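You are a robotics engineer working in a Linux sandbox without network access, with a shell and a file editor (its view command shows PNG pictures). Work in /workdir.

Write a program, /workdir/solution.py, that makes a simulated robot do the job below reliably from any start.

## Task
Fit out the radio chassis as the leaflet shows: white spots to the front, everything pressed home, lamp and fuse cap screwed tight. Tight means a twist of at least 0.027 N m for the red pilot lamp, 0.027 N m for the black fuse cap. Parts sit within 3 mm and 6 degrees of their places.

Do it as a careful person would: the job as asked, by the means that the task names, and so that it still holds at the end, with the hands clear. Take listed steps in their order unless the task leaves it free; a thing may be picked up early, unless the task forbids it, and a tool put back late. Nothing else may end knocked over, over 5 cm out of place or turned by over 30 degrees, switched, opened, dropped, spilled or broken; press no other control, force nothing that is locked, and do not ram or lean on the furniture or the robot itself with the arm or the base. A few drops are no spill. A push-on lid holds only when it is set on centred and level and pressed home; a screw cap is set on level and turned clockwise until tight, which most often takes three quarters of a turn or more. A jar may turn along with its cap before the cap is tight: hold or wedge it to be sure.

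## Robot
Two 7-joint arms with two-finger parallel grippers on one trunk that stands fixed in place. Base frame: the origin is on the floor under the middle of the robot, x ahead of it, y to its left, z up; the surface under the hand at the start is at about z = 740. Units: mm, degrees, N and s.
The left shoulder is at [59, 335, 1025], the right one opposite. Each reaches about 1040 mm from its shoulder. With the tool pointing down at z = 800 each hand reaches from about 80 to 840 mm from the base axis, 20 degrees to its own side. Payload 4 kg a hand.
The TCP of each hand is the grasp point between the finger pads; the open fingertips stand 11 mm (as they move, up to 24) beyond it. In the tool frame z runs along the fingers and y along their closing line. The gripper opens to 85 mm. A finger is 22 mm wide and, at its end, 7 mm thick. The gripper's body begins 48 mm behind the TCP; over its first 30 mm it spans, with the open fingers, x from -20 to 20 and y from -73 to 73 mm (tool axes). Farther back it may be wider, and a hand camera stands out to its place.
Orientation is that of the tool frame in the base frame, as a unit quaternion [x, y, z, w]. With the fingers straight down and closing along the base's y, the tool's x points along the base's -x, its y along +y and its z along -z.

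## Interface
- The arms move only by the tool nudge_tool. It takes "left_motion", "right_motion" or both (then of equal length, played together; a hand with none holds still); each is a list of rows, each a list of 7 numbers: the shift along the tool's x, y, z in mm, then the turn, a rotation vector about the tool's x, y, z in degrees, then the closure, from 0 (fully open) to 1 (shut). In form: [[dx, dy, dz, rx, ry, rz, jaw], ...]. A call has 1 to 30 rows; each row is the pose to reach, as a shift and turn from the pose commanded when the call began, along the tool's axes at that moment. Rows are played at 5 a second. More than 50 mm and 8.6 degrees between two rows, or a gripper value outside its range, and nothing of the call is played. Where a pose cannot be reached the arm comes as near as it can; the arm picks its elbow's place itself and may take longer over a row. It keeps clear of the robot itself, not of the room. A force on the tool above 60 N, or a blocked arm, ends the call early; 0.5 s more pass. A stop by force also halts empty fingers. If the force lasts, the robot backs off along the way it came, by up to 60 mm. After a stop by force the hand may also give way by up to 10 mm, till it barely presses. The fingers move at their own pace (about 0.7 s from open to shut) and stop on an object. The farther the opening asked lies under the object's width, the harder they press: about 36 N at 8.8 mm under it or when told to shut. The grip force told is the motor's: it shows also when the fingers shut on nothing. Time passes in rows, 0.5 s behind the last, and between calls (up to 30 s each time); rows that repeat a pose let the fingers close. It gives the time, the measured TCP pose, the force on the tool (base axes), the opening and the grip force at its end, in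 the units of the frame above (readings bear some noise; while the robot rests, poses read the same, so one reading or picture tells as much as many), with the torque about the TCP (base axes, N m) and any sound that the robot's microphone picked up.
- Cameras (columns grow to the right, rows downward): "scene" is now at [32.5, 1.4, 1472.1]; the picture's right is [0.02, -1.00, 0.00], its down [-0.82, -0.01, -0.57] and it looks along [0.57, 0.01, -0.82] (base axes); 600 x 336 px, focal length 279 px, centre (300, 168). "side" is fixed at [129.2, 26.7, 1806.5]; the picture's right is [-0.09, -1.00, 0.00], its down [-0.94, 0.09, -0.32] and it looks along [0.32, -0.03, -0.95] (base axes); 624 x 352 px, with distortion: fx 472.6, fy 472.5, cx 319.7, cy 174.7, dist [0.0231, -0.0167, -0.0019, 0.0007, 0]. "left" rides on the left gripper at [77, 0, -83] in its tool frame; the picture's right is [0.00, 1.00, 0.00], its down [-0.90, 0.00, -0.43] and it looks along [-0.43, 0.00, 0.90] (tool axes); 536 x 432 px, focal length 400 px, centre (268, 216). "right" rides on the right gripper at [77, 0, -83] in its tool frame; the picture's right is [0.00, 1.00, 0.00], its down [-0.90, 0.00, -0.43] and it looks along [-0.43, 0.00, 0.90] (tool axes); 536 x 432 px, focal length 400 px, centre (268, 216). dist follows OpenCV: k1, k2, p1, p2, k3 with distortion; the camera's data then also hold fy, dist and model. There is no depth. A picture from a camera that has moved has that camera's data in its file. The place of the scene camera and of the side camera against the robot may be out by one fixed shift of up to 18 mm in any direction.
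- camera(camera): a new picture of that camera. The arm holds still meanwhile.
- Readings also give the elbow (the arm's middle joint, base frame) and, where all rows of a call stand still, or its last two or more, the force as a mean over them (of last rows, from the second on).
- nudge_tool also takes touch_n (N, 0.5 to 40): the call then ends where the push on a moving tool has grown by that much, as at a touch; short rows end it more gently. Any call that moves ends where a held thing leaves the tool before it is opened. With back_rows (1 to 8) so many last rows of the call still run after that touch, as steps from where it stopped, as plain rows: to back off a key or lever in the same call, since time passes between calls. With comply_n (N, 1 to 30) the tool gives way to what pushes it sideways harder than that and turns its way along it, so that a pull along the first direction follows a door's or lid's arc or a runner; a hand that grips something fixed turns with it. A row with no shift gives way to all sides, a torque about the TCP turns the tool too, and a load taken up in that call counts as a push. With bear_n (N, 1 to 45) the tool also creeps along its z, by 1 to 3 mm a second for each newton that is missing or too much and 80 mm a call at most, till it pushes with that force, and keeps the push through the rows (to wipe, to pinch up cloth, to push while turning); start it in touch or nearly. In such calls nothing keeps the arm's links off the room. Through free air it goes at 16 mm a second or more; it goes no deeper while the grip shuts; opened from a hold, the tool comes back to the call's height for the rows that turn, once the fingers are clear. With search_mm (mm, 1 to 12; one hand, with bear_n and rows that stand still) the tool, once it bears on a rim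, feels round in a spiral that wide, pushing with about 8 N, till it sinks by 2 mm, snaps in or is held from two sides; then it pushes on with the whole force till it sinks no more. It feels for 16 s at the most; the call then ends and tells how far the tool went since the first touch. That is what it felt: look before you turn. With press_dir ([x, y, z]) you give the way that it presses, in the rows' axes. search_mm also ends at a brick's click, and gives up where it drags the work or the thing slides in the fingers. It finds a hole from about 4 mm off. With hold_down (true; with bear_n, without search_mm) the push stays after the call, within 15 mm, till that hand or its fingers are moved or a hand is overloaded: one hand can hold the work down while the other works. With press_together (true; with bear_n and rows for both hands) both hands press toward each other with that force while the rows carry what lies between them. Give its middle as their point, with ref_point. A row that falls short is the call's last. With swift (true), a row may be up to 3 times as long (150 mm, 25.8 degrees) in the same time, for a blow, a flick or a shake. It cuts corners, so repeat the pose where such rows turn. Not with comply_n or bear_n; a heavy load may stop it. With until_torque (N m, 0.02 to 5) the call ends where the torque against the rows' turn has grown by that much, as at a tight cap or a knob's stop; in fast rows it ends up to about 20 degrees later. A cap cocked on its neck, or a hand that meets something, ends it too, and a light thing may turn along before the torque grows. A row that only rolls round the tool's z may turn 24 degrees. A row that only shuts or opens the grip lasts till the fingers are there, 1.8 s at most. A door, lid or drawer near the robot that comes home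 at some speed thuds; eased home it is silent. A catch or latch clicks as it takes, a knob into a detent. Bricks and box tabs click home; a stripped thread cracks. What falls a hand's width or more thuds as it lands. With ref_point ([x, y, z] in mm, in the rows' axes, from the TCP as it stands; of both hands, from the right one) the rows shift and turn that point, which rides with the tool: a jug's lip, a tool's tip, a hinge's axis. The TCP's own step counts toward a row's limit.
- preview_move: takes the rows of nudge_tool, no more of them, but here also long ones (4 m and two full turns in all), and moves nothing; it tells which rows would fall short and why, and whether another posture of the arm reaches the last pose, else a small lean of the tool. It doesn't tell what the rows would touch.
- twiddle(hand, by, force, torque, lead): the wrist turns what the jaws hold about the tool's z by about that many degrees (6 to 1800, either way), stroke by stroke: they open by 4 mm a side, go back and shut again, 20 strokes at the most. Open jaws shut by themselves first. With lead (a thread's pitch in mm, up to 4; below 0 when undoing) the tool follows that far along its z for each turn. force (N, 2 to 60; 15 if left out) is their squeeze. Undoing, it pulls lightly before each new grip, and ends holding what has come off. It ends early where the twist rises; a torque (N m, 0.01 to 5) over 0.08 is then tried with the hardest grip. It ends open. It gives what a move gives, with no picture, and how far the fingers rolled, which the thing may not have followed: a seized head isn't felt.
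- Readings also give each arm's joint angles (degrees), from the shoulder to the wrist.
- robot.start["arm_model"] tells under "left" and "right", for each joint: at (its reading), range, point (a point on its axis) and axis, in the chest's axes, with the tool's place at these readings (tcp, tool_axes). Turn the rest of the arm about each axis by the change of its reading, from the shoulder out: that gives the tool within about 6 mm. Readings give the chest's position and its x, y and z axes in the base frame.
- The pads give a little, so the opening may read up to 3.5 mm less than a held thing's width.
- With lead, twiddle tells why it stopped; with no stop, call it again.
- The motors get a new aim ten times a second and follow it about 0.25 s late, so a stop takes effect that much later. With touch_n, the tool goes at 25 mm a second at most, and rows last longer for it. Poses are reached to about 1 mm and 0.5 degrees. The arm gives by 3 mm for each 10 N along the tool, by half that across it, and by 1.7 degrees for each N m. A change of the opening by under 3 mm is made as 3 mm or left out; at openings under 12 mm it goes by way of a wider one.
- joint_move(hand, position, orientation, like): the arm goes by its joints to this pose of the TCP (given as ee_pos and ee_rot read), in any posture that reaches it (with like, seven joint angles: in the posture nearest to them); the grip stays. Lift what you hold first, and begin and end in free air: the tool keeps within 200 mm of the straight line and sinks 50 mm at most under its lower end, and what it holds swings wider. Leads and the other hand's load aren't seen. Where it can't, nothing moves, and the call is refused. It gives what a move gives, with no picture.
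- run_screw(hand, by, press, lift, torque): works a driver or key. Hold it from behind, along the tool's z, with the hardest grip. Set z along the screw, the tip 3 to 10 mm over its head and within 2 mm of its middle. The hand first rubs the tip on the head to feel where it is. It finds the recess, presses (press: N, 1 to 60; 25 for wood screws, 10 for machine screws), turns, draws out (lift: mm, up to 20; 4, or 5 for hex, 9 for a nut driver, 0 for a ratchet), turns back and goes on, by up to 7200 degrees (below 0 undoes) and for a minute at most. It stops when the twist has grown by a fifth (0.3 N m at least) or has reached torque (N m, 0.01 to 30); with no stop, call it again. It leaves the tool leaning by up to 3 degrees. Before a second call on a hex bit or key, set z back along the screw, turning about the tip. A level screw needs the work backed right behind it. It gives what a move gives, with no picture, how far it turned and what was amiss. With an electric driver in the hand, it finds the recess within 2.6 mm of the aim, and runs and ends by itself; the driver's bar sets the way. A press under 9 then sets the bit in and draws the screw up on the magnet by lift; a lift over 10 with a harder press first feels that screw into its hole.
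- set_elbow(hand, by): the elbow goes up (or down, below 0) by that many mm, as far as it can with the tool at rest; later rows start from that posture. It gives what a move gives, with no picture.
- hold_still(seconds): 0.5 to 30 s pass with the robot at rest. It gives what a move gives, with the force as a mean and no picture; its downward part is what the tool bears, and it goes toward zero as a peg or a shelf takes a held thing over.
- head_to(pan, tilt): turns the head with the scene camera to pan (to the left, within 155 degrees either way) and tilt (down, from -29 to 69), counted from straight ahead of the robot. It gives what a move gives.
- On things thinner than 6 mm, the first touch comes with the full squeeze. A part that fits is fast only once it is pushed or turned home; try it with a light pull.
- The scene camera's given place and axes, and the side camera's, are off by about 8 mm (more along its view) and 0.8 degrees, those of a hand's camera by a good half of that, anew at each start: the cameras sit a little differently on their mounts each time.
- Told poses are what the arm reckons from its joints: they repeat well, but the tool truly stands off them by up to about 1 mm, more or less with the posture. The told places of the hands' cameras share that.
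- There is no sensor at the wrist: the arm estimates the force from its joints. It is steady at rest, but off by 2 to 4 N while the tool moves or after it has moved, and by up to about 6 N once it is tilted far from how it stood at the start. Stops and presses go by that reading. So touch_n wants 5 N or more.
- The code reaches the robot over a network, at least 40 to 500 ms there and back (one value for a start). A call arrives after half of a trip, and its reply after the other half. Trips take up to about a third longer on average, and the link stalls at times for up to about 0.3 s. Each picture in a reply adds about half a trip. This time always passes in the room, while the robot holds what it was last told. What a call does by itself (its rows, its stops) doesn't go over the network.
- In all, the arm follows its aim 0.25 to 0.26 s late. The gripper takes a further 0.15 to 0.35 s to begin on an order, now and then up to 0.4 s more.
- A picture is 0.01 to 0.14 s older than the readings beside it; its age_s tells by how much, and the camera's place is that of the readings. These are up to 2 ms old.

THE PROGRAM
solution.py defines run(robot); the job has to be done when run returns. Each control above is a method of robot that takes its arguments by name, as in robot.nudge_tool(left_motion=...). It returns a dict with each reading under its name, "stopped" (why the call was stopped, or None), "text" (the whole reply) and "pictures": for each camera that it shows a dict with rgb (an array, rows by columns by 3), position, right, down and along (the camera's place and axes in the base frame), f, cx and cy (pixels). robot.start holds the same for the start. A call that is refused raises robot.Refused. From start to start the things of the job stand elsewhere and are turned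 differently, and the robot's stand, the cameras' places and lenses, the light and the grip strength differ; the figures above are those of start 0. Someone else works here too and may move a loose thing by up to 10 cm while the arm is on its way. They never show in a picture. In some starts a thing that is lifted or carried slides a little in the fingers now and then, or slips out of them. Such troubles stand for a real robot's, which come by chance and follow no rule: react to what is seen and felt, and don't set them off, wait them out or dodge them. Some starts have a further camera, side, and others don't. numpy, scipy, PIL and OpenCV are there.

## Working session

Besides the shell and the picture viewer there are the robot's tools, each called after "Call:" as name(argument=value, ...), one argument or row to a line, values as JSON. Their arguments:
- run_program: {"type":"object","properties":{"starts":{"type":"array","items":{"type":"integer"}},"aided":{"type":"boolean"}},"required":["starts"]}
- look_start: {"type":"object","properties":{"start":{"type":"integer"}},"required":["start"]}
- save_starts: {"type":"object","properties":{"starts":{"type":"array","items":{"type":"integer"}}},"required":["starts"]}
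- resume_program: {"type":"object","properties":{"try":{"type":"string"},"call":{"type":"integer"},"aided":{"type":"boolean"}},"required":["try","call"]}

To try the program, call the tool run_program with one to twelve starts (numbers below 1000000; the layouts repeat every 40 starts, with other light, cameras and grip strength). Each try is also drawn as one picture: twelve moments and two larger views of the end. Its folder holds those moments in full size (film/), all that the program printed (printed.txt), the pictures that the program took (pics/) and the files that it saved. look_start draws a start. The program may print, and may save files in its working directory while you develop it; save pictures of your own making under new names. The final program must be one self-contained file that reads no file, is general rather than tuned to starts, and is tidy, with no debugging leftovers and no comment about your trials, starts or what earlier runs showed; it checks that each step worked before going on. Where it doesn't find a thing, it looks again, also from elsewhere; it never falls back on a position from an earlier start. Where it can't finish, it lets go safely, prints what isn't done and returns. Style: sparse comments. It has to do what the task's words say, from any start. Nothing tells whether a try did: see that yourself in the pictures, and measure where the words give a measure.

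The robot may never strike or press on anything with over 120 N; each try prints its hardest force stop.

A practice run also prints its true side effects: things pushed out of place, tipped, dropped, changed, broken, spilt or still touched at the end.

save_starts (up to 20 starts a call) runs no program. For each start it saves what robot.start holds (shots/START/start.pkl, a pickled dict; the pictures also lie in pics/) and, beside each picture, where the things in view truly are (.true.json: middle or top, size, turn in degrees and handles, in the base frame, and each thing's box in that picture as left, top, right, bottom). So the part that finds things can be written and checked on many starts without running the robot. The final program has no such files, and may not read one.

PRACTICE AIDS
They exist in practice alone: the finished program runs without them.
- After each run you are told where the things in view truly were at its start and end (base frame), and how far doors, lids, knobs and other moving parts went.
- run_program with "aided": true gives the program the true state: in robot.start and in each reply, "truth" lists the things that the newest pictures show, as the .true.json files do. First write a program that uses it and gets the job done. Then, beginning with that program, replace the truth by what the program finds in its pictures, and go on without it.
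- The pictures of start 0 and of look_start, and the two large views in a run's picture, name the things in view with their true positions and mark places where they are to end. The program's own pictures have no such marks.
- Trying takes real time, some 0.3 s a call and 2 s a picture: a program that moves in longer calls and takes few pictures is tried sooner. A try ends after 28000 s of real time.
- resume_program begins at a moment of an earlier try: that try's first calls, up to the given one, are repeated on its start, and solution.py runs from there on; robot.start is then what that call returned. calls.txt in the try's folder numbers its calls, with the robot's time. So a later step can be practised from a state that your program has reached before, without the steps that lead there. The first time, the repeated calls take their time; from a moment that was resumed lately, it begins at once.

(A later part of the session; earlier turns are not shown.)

```bash
cd /workdir && ls && wc src/*.py
```

```text
__pycache__
all_truth.txt
dev
pics
runs
shots
solution.py
src
start0
tools_list.py
  321  1790 13397 src/a_model.py
  126   641  5764 src/b_arm.py
  177  1065  8752 src/c_view.py
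  624  3496 27913 total
```

```bash
cd /workdir && cat src/a_model.py
```

```text
"""Fits out the valve radio chassis in the order of its leaflet.

Lengths are in mm and angles in degrees; poses are 4 x 4 matrices in the base frame.
"""
import itertools
from functools import lru_cache

import cv2
import numpy as np
from scipy.optimize import least_squares
from scipy.spatial.transform import Rotation

TABLE = 740.0
UP = np.array([0.0, 0.0, 1.0])
DOWNWARD = np.diag([-1.0, 1.0, -1.0, 1.0])


class Trouble(Exception):
    """A step did not work out."""


# ---------------------------------------------------------------- geometry

def unit(v):
    v = np.asarray(v, float)
    return v / (np.linalg.norm(v, axis=-1, keepdims=True) + 1e-12)


def wrap(angle, period=360):
    return (angle + period / 2) % period - period / 2


def bearing(v):
    return np.degrees(np.arctan2(v[1], v[0]))


def shift(x=0.0, y=0.0, z=0.0):
    pose = np.eye(4)
    pose[:3, 3] = x, y, z
    return pose


def about(i, j, angle):
    pose = np.eye(4)
    pose[i, i] = pose[j, j] = np.cos(np.radians(angle))
    pose[j, i] = np.sin(np.radians(angle))
    pose[i, j] = -pose[j, i]
    return pose


def rx(angle):
    return about(1, 2, angle)


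def ry(angle):
    return about(2, 0, angle)


def rz(angle):
    return about(0, 1, angle)


def nudged(x):
    return shift(*x[:3]) @ rx(x[3]) @ ry(x[4]) @ rz(x[5])


def inverse(pose):
    out = np.eye(4)
    out[:3, :3] = pose[:3, :3].T
    out[:3, 3] = -pose[:3, 3] @ pose[:3, :3]
    return out


def to_world(pose, points):
    return np.asarray(points) @ pose[:3, :3].T + pose[:3, 3]


def to_local(pose, points):
    return (np.asarray(points) - pose[:3, 3]) @ pose[:3, :3]


def lean(pose):
    """Angle between a pose's z axis and straight up."""
    return np.degrees(np.arccos(np.clip(pose[2, 2], -1, 1)))


def box_distance(points, low, high):
    d = np.maximum(np.asarray(low) - points, points - np.asarray(high))
    return np.linalg.norm(np.maximum(d, 0), axis=-1) + np.minimum(d.max(-1), 0)


def circle(x, y, z, radius, count=24):
    """Points and tangents of a level circle."""
    a = np.arange(count) * 2 * np.pi / count
    return (np.c_[x + radius * np.cos(a), y + radius * np.sin(a), z + 0 * a],
            np.c_[-np.sin(a), np.cos(a), 0 * a])


# ---------------------------------------------------------------- the things of the job

class Shape:
    """A part's body, from a profile of (height, radius, material of the band above).

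    z runs from the foot (the pin ends) to the top, and the white spot faces -y.
    With a depth, the cross-section is a rectangle whose half width is the radius.
    """
    SIDES = 32

    def __init__(self, profile, stem=0.0, depth=None):
        self.stem, self.depth = stem, depth
        self.z = np.array([p[0] for p in profile], float)
        self.r = np.array([p[1] for p in profile], float)
        self.base, self.height, self.radius = self.z[0], self.z[-1], self.r.max()
        self.middle = (self.base + self.height) / 2
        levels, materials = [profile[0][:2]], []
        for (z0, r0, material), (z1, r1, _) in zip(profile, profile[1:]):
            steps = int(np.ceil(np.hypot(z1 - z0, r1 - r0) / 4.5))
            levels += list(np.linspace((z0, r0), (z1, r1), steps + 1)[1:])
            materials += [material] * steps
        section = circle(0, 0, 0, 1, self.SIDES)[0]
        if depth:
            section *= [1, depth / self.radius, 0] / np.abs(section).max(1, keepdims=True)
        mesh = np.array([section * max(r, 0.01) + UP * z for z, r in levels])
        beside = np.roll(mesh, -1, 1)
        cross = np.cross(beside[1:] - mesh[:-1], mesh[1:] - beside[:-1]) / 2
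        self.mesh, self.materials = mesh, np.array(materials)
        self.centres = (mesh[:-1] + mesh[1:] + beside[:-1] + beside[1:]) / 4
        self.normals, self.areas = unit(cross), np.linalg.norm(cross, axis=-1)

    def radius_at(self, z):
        return np.where(z < self.base, self.stem, np.interp(z, self.z[1:-1], self.r[1:-1]))

    def distance(self, points):
        z = points[..., 2]
        if self.depth:
            side = np.maximum(abs(points[..., 0]) - self.radius, abs(points[..., 1]) - self.depth)
            stem = np.maximum(abs(points[..., 0]) - self.stem, abs(points[..., 1]) - 2)
        else:
            rho = np.hypot(points[..., 0], points[..., 1])
            side, stem = rho - np.interp(z, self.z[1:-1], self.r[1:-1]), rho - self.stem
        body = np.maximum(side, np.maximum(self.base - z, z - self.height))
        return np.minimum(body, np.maximum(stem, np.maximum(-z, z - self.base))) if self.stem else body

    def edges(self, eye):
        """Points and tangents of the outline, creases and colour borders that face the eye."""
        front = ((eye - self.centres) * self.normals).sum(-1) > 0
        marked = (self.normals[1:] * self.normals[:-1]).sum(-1) < 0.6
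        marked |= (self.materials[1:] != self.materials[:-1])[:, None]
        around = (front[1:] != front[:-1]) | (marked & front[1:])
        crease = (self.normals * np.roll(self.normals, 1, 1)).sum(-1) < 0.6
        along = (front != np.roll(front, 1, 1)) | (crease & front)
        a = np.r_[self.mesh[1:-1][around], self.mesh[:-1][along]]
        b = np.r_[np.roll(self.mesh, -1, 1)[1:-1][around], self.mesh[1:][along]]
        return (a + b) / 2, unit(b - a)


def valve_shape(material, bulb):
    base = [(13, 0, "black"), (13, 14.5, "black"), (33, 14.5, "black"), (33, 13.8, material)]
    return Shape(base + [(z, r, material) for z, r in bulb], stem=10)


def coil_shape(material, winding):
    return Shape([(13, 0, material), (13, 14, material), (31, 14, "copper"), (31 + winding, 14, material),
                  (64, 14, material), (64, 0, None)], stem=9.5)


def knob_shape(material, radius):
    return Shape([(0, 0, material), (0, radius, material), (13, radius - 0.8, material),
                  (17, radius - 1.8, material), (18, radius / 2, material), (18, 0, None)])


SLIM_BULB = [(42, 14.5), (64, 16.5), (70, 16.2), (78, 12.2), (86, 11.3), (91, 8.8), (94, 4.8), (95, 0)]
GREY_BULB = [(42, 15), (68, 19), (76, 18.6), (86, 14), (94, 13.2), (100, 10.2), (104, 5), (105, 0)]
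CLEAR_BULB = [(42, 15), (71, 20), (79, 19.6), (90, 14.8), (100, 13.8), (107, 10.6), (111, 5.4), (112, 0)]
LAMP = Shape([(10, 0, "red"), (10, 8, "red"), (23, 8, "red"), (28, 6, "red"), (30.5, 2.8, "red"),
              (31, 0, None)], stem=4.8)
FUSE_CAP = Shape([(10, 0, "black"), (10, 9.4, "black"), (26, 9.2, "black"), (26, 0, None)], stem=4.8)
CAPACITOR = Shape([(13, 0, "orange"), (13, 15, "orange"), (72.5, 15, "orange"), (73, 12.7, "metal"),
                   (73, 0, None)], stem=9.5)
CRYSTAL = Shape([(11, 0, "black"), (11, 12, "black"), (41, 12, "black"), (41, 0, None)], stem=7.5, depth=10)
CAN = Shape([(0, 0, "mirror"), (0, 23.5, "mirror"), (61, 23.5, "metal"), (64, 20.5, "metal"), (64, 0, None)])


class Part:
    """kind: screw, push (no pins) or plug. socket: its place on the chassis.

    entry and home are the heights of its foot over the chassis top when it rests on the
    mouth of its socket and when it is home. period: the turn after which it looks the same.
    """

    def __init__(self, name, shape, colour, kind, socket, entry=0.0, home=None, period=0):
        self.name, self.shape, self.colour, self.kind = name, shape, colour, kind
        self.socket, self.entry, self.period = socket, entry, period
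        self.home = -shape.base if home is None else home
        self.pose = None
        self.spot_known = period != 360
        self.fitted = False

    @property
    def centre(self):
        return to_world(self.pose, UP * self.shape.middle)

    def distance(self, points):
        return self.shape.distance(to_local(self.pose, points))


def leaflet_steps():
    def plug(name, shape, colour, socket):
        return Part(name, shape, colour, "plug", socket, period=360)

    small_knob = knob_shape("brown", 13)
    return [
        [Part("pilot lamp", LAMP, "red", "screw", (56, -68), 11, 2),
         Part("fuse cap", FUSE_CAP, "black", "screw", (138, -12), 11, 2)],
        [Part("tuning knob", knob_shape("cream", 19), "cream", "push", (-122, -68), 16, 4),
         Part("volume knob", small_knob, "brown", "push", (-60, -68), 16, 4),
         Part("tone knob", small_knob, "brown", "push", (-4, -68), 16, 4)],
        [plug("capacitor", CAPACITOR, "orange", (88, -6)),
         Part("crystal", CRYSTAL, "black", "plug", (118, -66), period=180)],
        [plug("blue coil", coil_shape("blue", 8), "blue", (22, 0)),
         plug("yellow coil", coil_shape("yellow", 14), "yellow", (-50, 0)),
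         plug("green coil", coil_shape("green", 20), "green", (-122, 0))],
        [Part(f"can over the {colour} coil", CAN, "metal", "push", (x, 0), 8, 0)
         for colour, x in (("green", -122), ("yellow", -50), ("blue", 22))],
        [plug("clear valve", valve_shape("glass", CLEAR_BULB), "black", (55, 66)),
         plug("grey valve", valve_shape("grey", GREY_BULB), "grey", (-6, 66)),
         plug("gold valve", valve_shape("gold", SLIM_BULB), "gold", (-67, 66)),
         plug("red valve", valve_shape("red", SLIM_BULB), "red", (-128, 66))],
    ]


class Board:
    """A box on the table, posed by the middle of its top. discs: (x, y, radius, colour) on it."""

    def __init__(self, name, half, height, colour, discs=(), blocks=()):
        self.name, self.half, self.top = name, np.array(half, float), TABLE + height
        self.colour, self.discs = colour, discs
        self.boxes = [((-half[0], -half[1], -height), (half[0], half[1], 0)), *blocks]
        self.pose = None

    def distance(self, points):
        local = to_local(self.pose, points)
        return np.min([box_distance(local, *box) for box in self.boxes], 0)

    def covers(self, points, margin=0.0):
        return (abs(to_local(self.pose, points)[..., :2]) < self.half + margin).all(-1)

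    def edges(self):
        curves = [circle(x, y, 0, r) for x, y, r, _ in self.discs]
        corners = np.array([(1, 1, 0), (-1, 1, 0), (-1, -1, 0), (1, -1, 0)]) * [*self.half, 0]
        for a, b in zip(corners, np.roll(corners, 1, 0)):
            curves.append((np.linspace(a, b, 22)[1:-1], np.tile(unit(b - a), (20, 1))))
        return tuple(np.concatenate(c) for c in zip(*curves))


RINGS = [(-128, 66, (135, 42, 38)), (-67, 66, (150, 115, 56)), (-6, 66, (112, 110, 108)),
         (55, 66, (170, 168, 158)), (88, -6, (170, 88, 40))]
RACK_HOLES = [(x, y, 10.3) for y in (0, 90) for x in (-90, -30, 30, 90)] + [(30, -90, 8.2)]
WOOD, BAKELITE, BAIZE = (160, 130, 90), (80, 56, 46), (62, 82, 64)


def make_boards():
    discs = [(x, y, 21.9, colour) for x, y, colour in RINGS] + [(118, -66, 15, (62, 50, 46))]
    discs += [(x, y, 12.7, BAKELITE) for x, y, _ in RINGS] + [(x, 0, 12.7, BAKELITE) for x in (-122, -50, 22)]
    transformer = ((95, 36, 0), (155, 96, 52))
    return (Board("chassis", (159.5, 99.5), 54, (90, 100, 108), discs, [transformer]),
            Board("rack", (125, 135), 19, WOOD, [(*hole, (50, 40, 26)) for hole in RACK_HOLES]),
            Board("tray", (125, 125), 19, WOOD))


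# ---------------------------------------------------------------- the hand

def tip_length(opening):
    """How far the fingertips stand beyond the TCP."""
    return 24.3 - 57 * (1 - np.sqrt(1 - (opening / 114 - 0.1045) ** 2))


def finger_boxes(opening):
    h, e, wide = opening / 2, tip_length(opening), 61 + 0.15 * opening
    one = [(11, h, h + 7, e - 38, e), (8, h + 7, h + 13.5, e - 40, e - 6), (14, h - 1, h + 16, e - 58, e - 38),
           (14, h + 16, h + 32, e - 60, e - 43), (19, 0.6 * h, (h + 38 + wide) / 2, e - 76, e - 58),
           (20, 20, wide, -95, e - 76)]
    return [box for x, y0, y1, z0, z1 in one
            for box in (((-x, y0, z0), (x, y1, z1)), ((-x, -y1, z0), (x, -y0, z1)))]


HAND_BOXES = [((-20, -30, -100), (20, 30, -48)), ((-57, -17, -119), (-30, 17, -81)),
              ((62, -22, -116), (100, 22, -80)), ((35, -46, -173), (81, 46, -139))]


def box_points(low, high, spacing):
    axes = [np.linspace(a, b, int(np.ceil((b - a) / spacing)) + 1) for a, b in zip(low, high)]
    points = np.stack(np.meshgrid(*axes), -1).reshape(-1, 3)
    return points[box_distance(points, low, high) > -1e-6]


@lru_cache(maxsize=None)
def hand_points(opening):
    """Points on the hand and wrist in the tool frame, and the room that each should have."""
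    fingers = finger_boxes(opening)
    tips = np.concatenate([box_points(*box, 7.5) for box in fingers[:4]])
    links = np.concatenate([box_points(*box, 14) for box in fingers[4:] + HAND_BOXES])
    wrist = np.concatenate([circle(0, 0, z, 39 if z > -200 else 48, 14)[0] for z in range(-100, -370, -24)])
    return np.r_[tips, links, wrist], np.repeat([0.0, 2.0, 5.0], [len(tips), len(links), len(wrist)])


class Fingers:
    """The fingers as a solid that hides things from the hand's own camera."""

    def __init__(self, pose, opening):
        self.pose, self.boxes = pose, finger_boxes(opening)

    def hide(self, points, eye):
        start = to_local(self.pose, eye)
        ray = to_local(self.pose, points) - start + 1e-9
        hidden = np.zeros(ray.shape[:-1], bool)
        for low, high in self.boxes:
            a, b = (np.array(low) - 0.8 - start) / ray, (np.array(high) + 0.8 - start) / ray
            enter, leave = np.minimum(a, b).max(-1), np.maximum(a, b).min(-1)
            hidden |= (enter < leave) & (enter < 1)
        return hidden
```

```bash
cd /workdir && cat src/b_arm.py src/c_view.py; cat dev/build.sh; ls dev runs
```

```text
# ---------------------------------------------------------------- the arms

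class Arm:
    def __init__(self, robot, side):
        self.robot, self.side, self.sign = robot, side, 1 if side == "left" else -1
        self.reply = robot.start
        model = robot.start["arm_model"][side]
        joints = np.array(model["point"]) + robot.start["chest position"]
        self.shoulder = joints[1]
        self.upper, self.fore = np.linalg.norm(joints[3] - joints[1]), np.linalg.norm(joints[5] - joints[3])
        self.hand = np.linalg.norm(np.subtract(model["tcp"], model["point"][5]))
        self.flange = np.eye(4)
        self.flange[:3, :3] = self.forward(model["at"])[:3, :3].T @ np.transpose(model["tool_axes"])
        self.aim = self.pose
        self.jaw = 0.0
        self.sounds = ""
        self.mount_error = np.zeros(6)
        self.gain = np.ones(3)

    @property
    def pose(self):
        pose = shift(*self.reply[self.side + "_ee_pos"])
        pose[:3, :3] = Rotation.from_quat(self.reply[self.side + "_ee_rot"]).as_matrix()
        return pose

    @property
    def joints(self):
        return np.array(self.reply[self.side + "_joint angles"])

    @property
    def opening(self):
        return self.reply[self.side + "_grip_width"]

    @property
    def force(self):
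        return np.array(self.reply[self.side + "_force"])

    def forward(self, q):
        s = self.sign
        elbow = shift(*self.shoulder) @ rz(-s * q[0]) @ ry(q[1]) @ rz(s * q[2]) @ shift(z=self.upper)
        wrist = elbow @ ry(q[3]) @ shift(z=self.fore)
        return wrist @ rz(s * q[4]) @ ry(q[5]) @ rz(s * q[6]) @ shift(z=self.hand) @ self.flange

    def slack(self, pose):
        """How much farther the wrist could be from the shoulder."""
        return self.upper + self.fore - 10 - np.linalg.norm(to_world(pose, -self.hand * UP) - self.shoulder)

    def posture(self, pose):
        """Joint angles for a pose, with the elbow up and room left in every joint, or None."""
        span = to_world(pose, -self.hand * UP) - self.shoulder
        d, a, b, s = np.linalg.norm(span), self.upper, self.fore, self.sign
        if self.slack(pose) < 0 or d < 275 or span[0] < 60:
            return None
        bend = np.degrees(np.arccos((d * d - a * a - b * b) / (2 * a * b)))
        pitch = np.degrees(np.arccos(span[2] / d) - np.arccos((d * d + a * a - b * b) / (2 * a * d)))
        for swivel in (0, -12, 12, -25, 25) if pitch > 12 else (0,):
            q = [-s * bearing(span), pitch, 0.0]
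            upper = (rz(bearing(span)) @ ry(pitch))[:3, :3]
            if swivel:
                upper = Rotation.from_rotvec(unit(span) * s * swivel, degrees=True).as_matrix() @ upper
                q = Rotation.from_matrix(upper).as_euler("ZYZ", degrees=True) * [-s, 1, s]
            wrist = (upper @ ry(bend)[:3, :3]).T @ pose[:3, :3] @ self.flange[:3, :3].T
            if wrist[2, 2] < 0.97:
                w = Rotation.from_matrix(wrist).as_euler("ZYZ", degrees=True) * [s, 1, s]
                if abs(w[0]) < 150 and w[1] < 111 and abs(w[2]) < 164:
                    return np.r_[q, bend, w]
        return None

    def call(self, tool, **arguments):
        try:
            self.reply = getattr(self.robot, tool)(**arguments)
        except self.robot.Refused as refusal:
            raise Trouble(f"{tool} was refused: {refusal}") from None
        self.sounds += " " + str(self.reply.get("heard", ""))
        return self.reply["stopped"]

    def play(self, poses, **options):
        """Runs through poses as the rows of one call; returns why it stopped early, or None."""
        rows = []
        for pose in poses:
            step = inverse(self.aim) @ pose
            turn = Rotation.from_matrix(step[:3, :3]).as_rotvec(degrees=True)
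            rows.append(np.r_[step[:3, 3], turn, self.jaw].round(4).tolist())
        stopped = self.call("nudge_tool", **{self.side + "_motion": rows}, **options)
        self.aim = self.pose if stopped or "bear_n" in options else poses[-1]
        return stopped

    def line(self, goal, step=35.0, turn_step=8.0, settle=0, **options):
        start = self.aim
        move = goal[:3, 3] - start[:3, 3]
        turn = Rotation.from_matrix(start[:3, :3].T @ goal[:3, :3]).as_rotvec(degrees=True)
        count = int(np.ceil(max(np.linalg.norm(move) / step, np.linalg.norm(turn) / turn_step, 1)))
        poses = []
        for share in np.arange(1, count + 1) / count:
            pose = shift(*move * share) @ start
            pose[:3, :3] = start[:3, :3] @ Rotation.from_rotvec(turn * share, degrees=True).as_matrix()
            poses.append(pose)
        poses += poses[-1:] * settle
        for first in range(0, len(poses), 30):
            stopped = self.play(poses[first:first + 30], **options)
            if stopped:
                return stopped
        return None

    def set_opening(self, opening):
        jaw = float(np.clip(1 - opening / 85, 0, 1))
        if jaw != self.jaw or abs(self.opening - opening) > 3:
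            self.jaw = jaw
            self.play([self.aim])

    def roll(self, angle):
        count = int(np.ceil(abs(angle) / 20))
        if count and self.play([self.aim @ rz(angle * i / count) for i in [*range(1, count + 1), count]]):
            raise Trouble("the wrist was stopped")

    def swing(self, pose):
        q = self.posture(pose)
        if q is None:
            raise Trouble("a pose is out of reach")
        stopped = self.call("joint_move", hand=self.side, position=pose[:3, 3].tolist(), like=q.tolist(),
                            orientation=Rotation.from_matrix(pose[:3, :3]).as_quat().tolist())
        self.aim = self.pose if stopped else pose
        if stopped:
            raise Trouble(f"the arm was stopped: {stopped}")


# ---------------------------------------------------------------- pictures

class View:
    """A picture with the place of its camera."""

    def __init__(self, picture, mount_error=np.zeros(6), gain=np.ones(3), fingers=None):
        self.f, self.c = picture["f"], np.array([picture["cx"], picture["cy"]]) - 0.5
        self.raw = np.asarray(picture["rgb"], np.float32)
        if picture.get("dist") is not None:
            lens, ideal = (np.array([[self.f, 0, self.c[0]], [0, fy, self.c[1]], [0, 0, 1]])
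                           for fy in (picture["fy"], self.f))
            self.raw = cv2.undistort(self.raw, lens, np.asarray(picture["dist"], float), None, ideal)
        self.size = np.array(self.raw.shape[1::-1])
        self.told = shift(*picture["position"])
        self.told[:3, :3] = np.transpose([picture["right"], picture["down"], picture["along"]])
        self.fingers = fingers
        self.correct(mount_error, gain)

    def correct(self, mount_error, gain):
        self.pose = self.told @ nudged(mount_error)
        self.eye = self.pose[:3, 3]
        self.rgb = self.raw * np.float32(gain)
        self.smooth = cv2.GaussianBlur(self.rgb, (0, 0), 0.7)
        self.maps = {}

    def project(self, points, pose=None):
        local = to_local(self.pose if pose is None else pose, points)
        return local[..., :2] / np.maximum(local[..., 2:], 1) * self.f + self.c

    def on_level(self, pixels, z):
        flat = (np.asarray(pixels, float) - self.c) / self.f
        ray = flat @ self.pose[:3, :2].T + self.pose[:3, 2]
        return self.eye + ray * (z - self.eye[2]) / np.minimum(ray[..., 2:], -1e-3)

    def sample(self, image, pixels):
        """image at an array of pixels with two leading dimensions."""
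        return cv2.remap(image, pixels.astype(np.float32), None, cv2.INTER_LINEAR, borderMode=cv2.BORDER_REPLICATE)

    def sees(self, points, solids=()):
        pixels = self.project(points)
        seen = ((pixels > 2) & (pixels < self.size - 3)).all(-1)
        if self.fingers:
            seen &= ~self.fingers.hide(points, self.eye)
        if solids:
            steps = np.r_[1.5, 3:130:5.0]
            ray = points[..., None, :] + unit(self.eye - points)[..., None, :] * steps[:, None]
            for solid in solids:
                seen &= solid.distance(ray).min(-1) > -0.5
        return seen


def level_grid(pose, half, cell):
    """Points of a level grid round a pose; rows run along its y, columns along its x."""
    x, y = np.meshgrid(*(np.arange(-int(h / cell), int(h / cell) + 1) * cell for h in half))
    return to_world(pose, np.stack([x, y, 0 * x], -1))


def chroma(rgb):
    """Red and blue against green, and brightness, all as logarithms."""
    log = np.log(np.maximum(rgb, 0) + 6)
    return np.stack([log[..., 0] - log[..., 1], log[..., 2] - log[..., 1], log.mean(-1)], -1).astype(np.float32)


def match_board(board, view, centre, reach, yaws, cell):
    """The pose within reach of centre at which a drawing of the board fits best, and the fit."""
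    plan = level_grid(np.eye(4), board.half + 14, cell)[..., :2]
    drawing = np.where((abs(plan) < board.half).all(-1)[..., None], board.colour, BAIZE).astype(np.float32)
    for x, y, radius, colour in board.discs:
        drawing[np.linalg.norm(plan - [x, y], axis=-1) < radius] = colour
    weights = np.float32([1, 1, 0.4])
    drawing = chroma(cv2.GaussianBlur(drawing, (0, 0), 0.8)) * weights
    features = chroma(view.smooth) * weights
    best = (None, -1.0)
    for yaw in yaws:
        frame = shift(centre[0], centre[1], board.top) @ rz(yaw)
        seen = view.sample(features, view.project(level_grid(frame, board.half + 14 + reach, cell)))
        scores = cv2.matchTemplate(seen, drawing, cv2.TM_CCOEFF_NORMED)
        x, y = np.meshgrid(*((np.arange(n) - (n - 1) / 2) * cell for n in scores.shape[::-1]))
        i = np.where(np.hypot(x, y) <= reach, scores, -1).argmax()
        if scores.flat[i] > best[1]:
            best = frame @ shift(x.flat[i], y.flat[i]), float(scores.flat[i])
    return best


def find_edges(view, pixels, normals, reach):
    """Offsets along the normals to the likeliest edges, and how distinct these are."""
    steps = np.arange(-reach - 1.5, reach + 1.6, 0.5)
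    lines = pixels[:, None] + normals[:, None] * steps[:, None]
    sideways = normals[:, None, ::-1] * [1, -1]
    colours = sum(view.sample(view.smooth, lines + k * sideways) for k in (-1.2, 0, 1.2)) / 3
    change = np.linalg.norm(colours[:, 2:] - colours[:, :-2], axis=-1)
    inner = change[:, 1:-1]
    contrast = inner / np.sqrt(colours[:, 2:-2].mean(-1) + 20)
    peak = (inner >= change[:, :-2]) & (inner > change[:, 2:])
    merit = peak * np.sqrt(contrast) * np.exp(-0.5 * (steps[2:-2] / reach) ** 2)
    row, i = np.arange(len(pixels)), merit.argmax(1)
    before, at, after = change[row, i], change[row, i + 1], change[row, i + 2]
    offset = steps[2:-2][i] + 0.25 * np.clip((after - before) / (2 * at - before - after + 1e-6), -1, 1)
    return offset, np.clip(contrast[row, i] * peak[row, i] / 0.6 - 0.35, 0, 1)


def fit_edges(views, outline, draw, spread, reaches=(5, 4, 3, 2, 1.5)):
    """Moves a model till its edges lie on those of the pictures.

    outline(view, x) gives the model's visible edge points and tangents, and
    draw(view, x, points) their pixels, for the unknowns x, which are near 0 within spread.
    Returns x, the share of edge points that found an edge, and how many there were.
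    """
    spread = np.asarray(spread, float)
    x, support, count = np.zeros(len(spread)), 0.0, 0
    for reach in reaches:
        slopes, offsets, weights = [], [], []
        for view in views:
            points, tangents = outline(view, x)
            if len(points) == 0:
                continue
            pixels = draw(view, x, points)
            normals = unit(draw(view, x, points + 0.3 * tangents) - pixels)[:, ::-1] * [1, -1]
            offset, weight = find_edges(view, pixels, normals, reach)
            slopes.append(np.transpose([((draw(view, x + 0.01 * d, points) - pixels) * normals).sum(1) / 0.01
                                        for d in np.eye(len(x))]))
            offsets.append(offset)
            weights.append(weight)
        if not slopes:
            return x, 0.0, 0
        slope, offset, weight = map(np.concatenate, (slopes, offsets, weights))
        step = np.zeros(len(x))
        for scale in (0.7 * reach, 0.45 * reach, 0.3 * reach, 0.3 * reach):
            w = weight / (1 + ((offset - slope @ step) / max(scale, 0.6)) ** 2) ** 2 / 2
            step = np.linalg.solve(slope.T * w @ slope + np.diag(spread ** -2), slope.T * w @ offset - x / spread ** 2)
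        x = x + step
        support, count = float(np.mean(weight * (abs(offset - slope @ step) < 0.9))), len(offset)
    return x, support, count


def board_outline(board, view, pose, solids):
    points, tangents = board.edges()
    seen = view.sees(to_world(pose, points), solids)
    return points[seen], tangents[seen]


def refine_board(board, pose, views, solids=()):
    def moved(x):
        return pose @ shift(x[0], x[1]) @ rz(x[2])

    outlines = {view: board_outline(board, view, pose, solids) for view in views}
    x, support, count = fit_edges(views, lambda view, x: outlines[view],
                                  lambda view, x, points: view.project(to_world(moved(x), points)), (5, 5, 2))
    return moved(x), support, count


def calibrate_camera(chassis, views):
    """From views at several wrist turns: the error of the camera's mount and the chassis pose."""
    rough = {}
    for view in views:
        yaw = bearing(chassis.pose[:3, 0])
        pose, _ = match_board(chassis, view, chassis.pose[:3, 3], 24, yaw + np.arange(-2, 2.1), 1.5)
        points = board_outline(chassis, view, pose, [chassis])[0]
        x, support, _ = fit_edges([view], lambda v, x: board_outline(chassis, v, pose, [chassis]),
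                                  lambda v, x, p: v.project(to_world(pose @ nudged(x), p)),
                                  (6, 6, 6, 1, 1, 2), (8, 6, 4, 3, 2, 1.5))
        if support > 0.45:
            rough[view] = points, view.project(to_world(pose @ nudged(x), points))
    if len(rough) < 3:
        raise Trouble("the chassis is not clear in the hand camera")

    def chassis_pose(x):
        return chassis.pose @ shift(x[6], x[7]) @ rz(x[8])

    def misses(x):
        return np.concatenate([(view.project(to_world(chassis_pose(x), points), view.told @ nudged(x)) - pixels).ravel()
                               for view, (points, pixels) in rough.items()])

    solution = least_squares(misses, np.zeros(9), loss="soft_l1")
    return solution.x[:6], chassis_pose(solution.x), float(np.sqrt(np.mean(solution.fun ** 2)))
#!/bin/bash
cd /workdir; cat src/*.py > dev/sol.py; cp dev/sol.py solution.py
for h in "$@"; do cat dev/$h.py >> solution.py; done
python3 -m py_compile solution.py
dev:
ba.py
base.py
build.sh
cal0.pkl
geo.py
meas.py
mont.py
pp.sh
sol.py
t_boards.py
top.png

runs:
004_start0
005_start0
006_start0
007_start0
008_start0
009_start0
```

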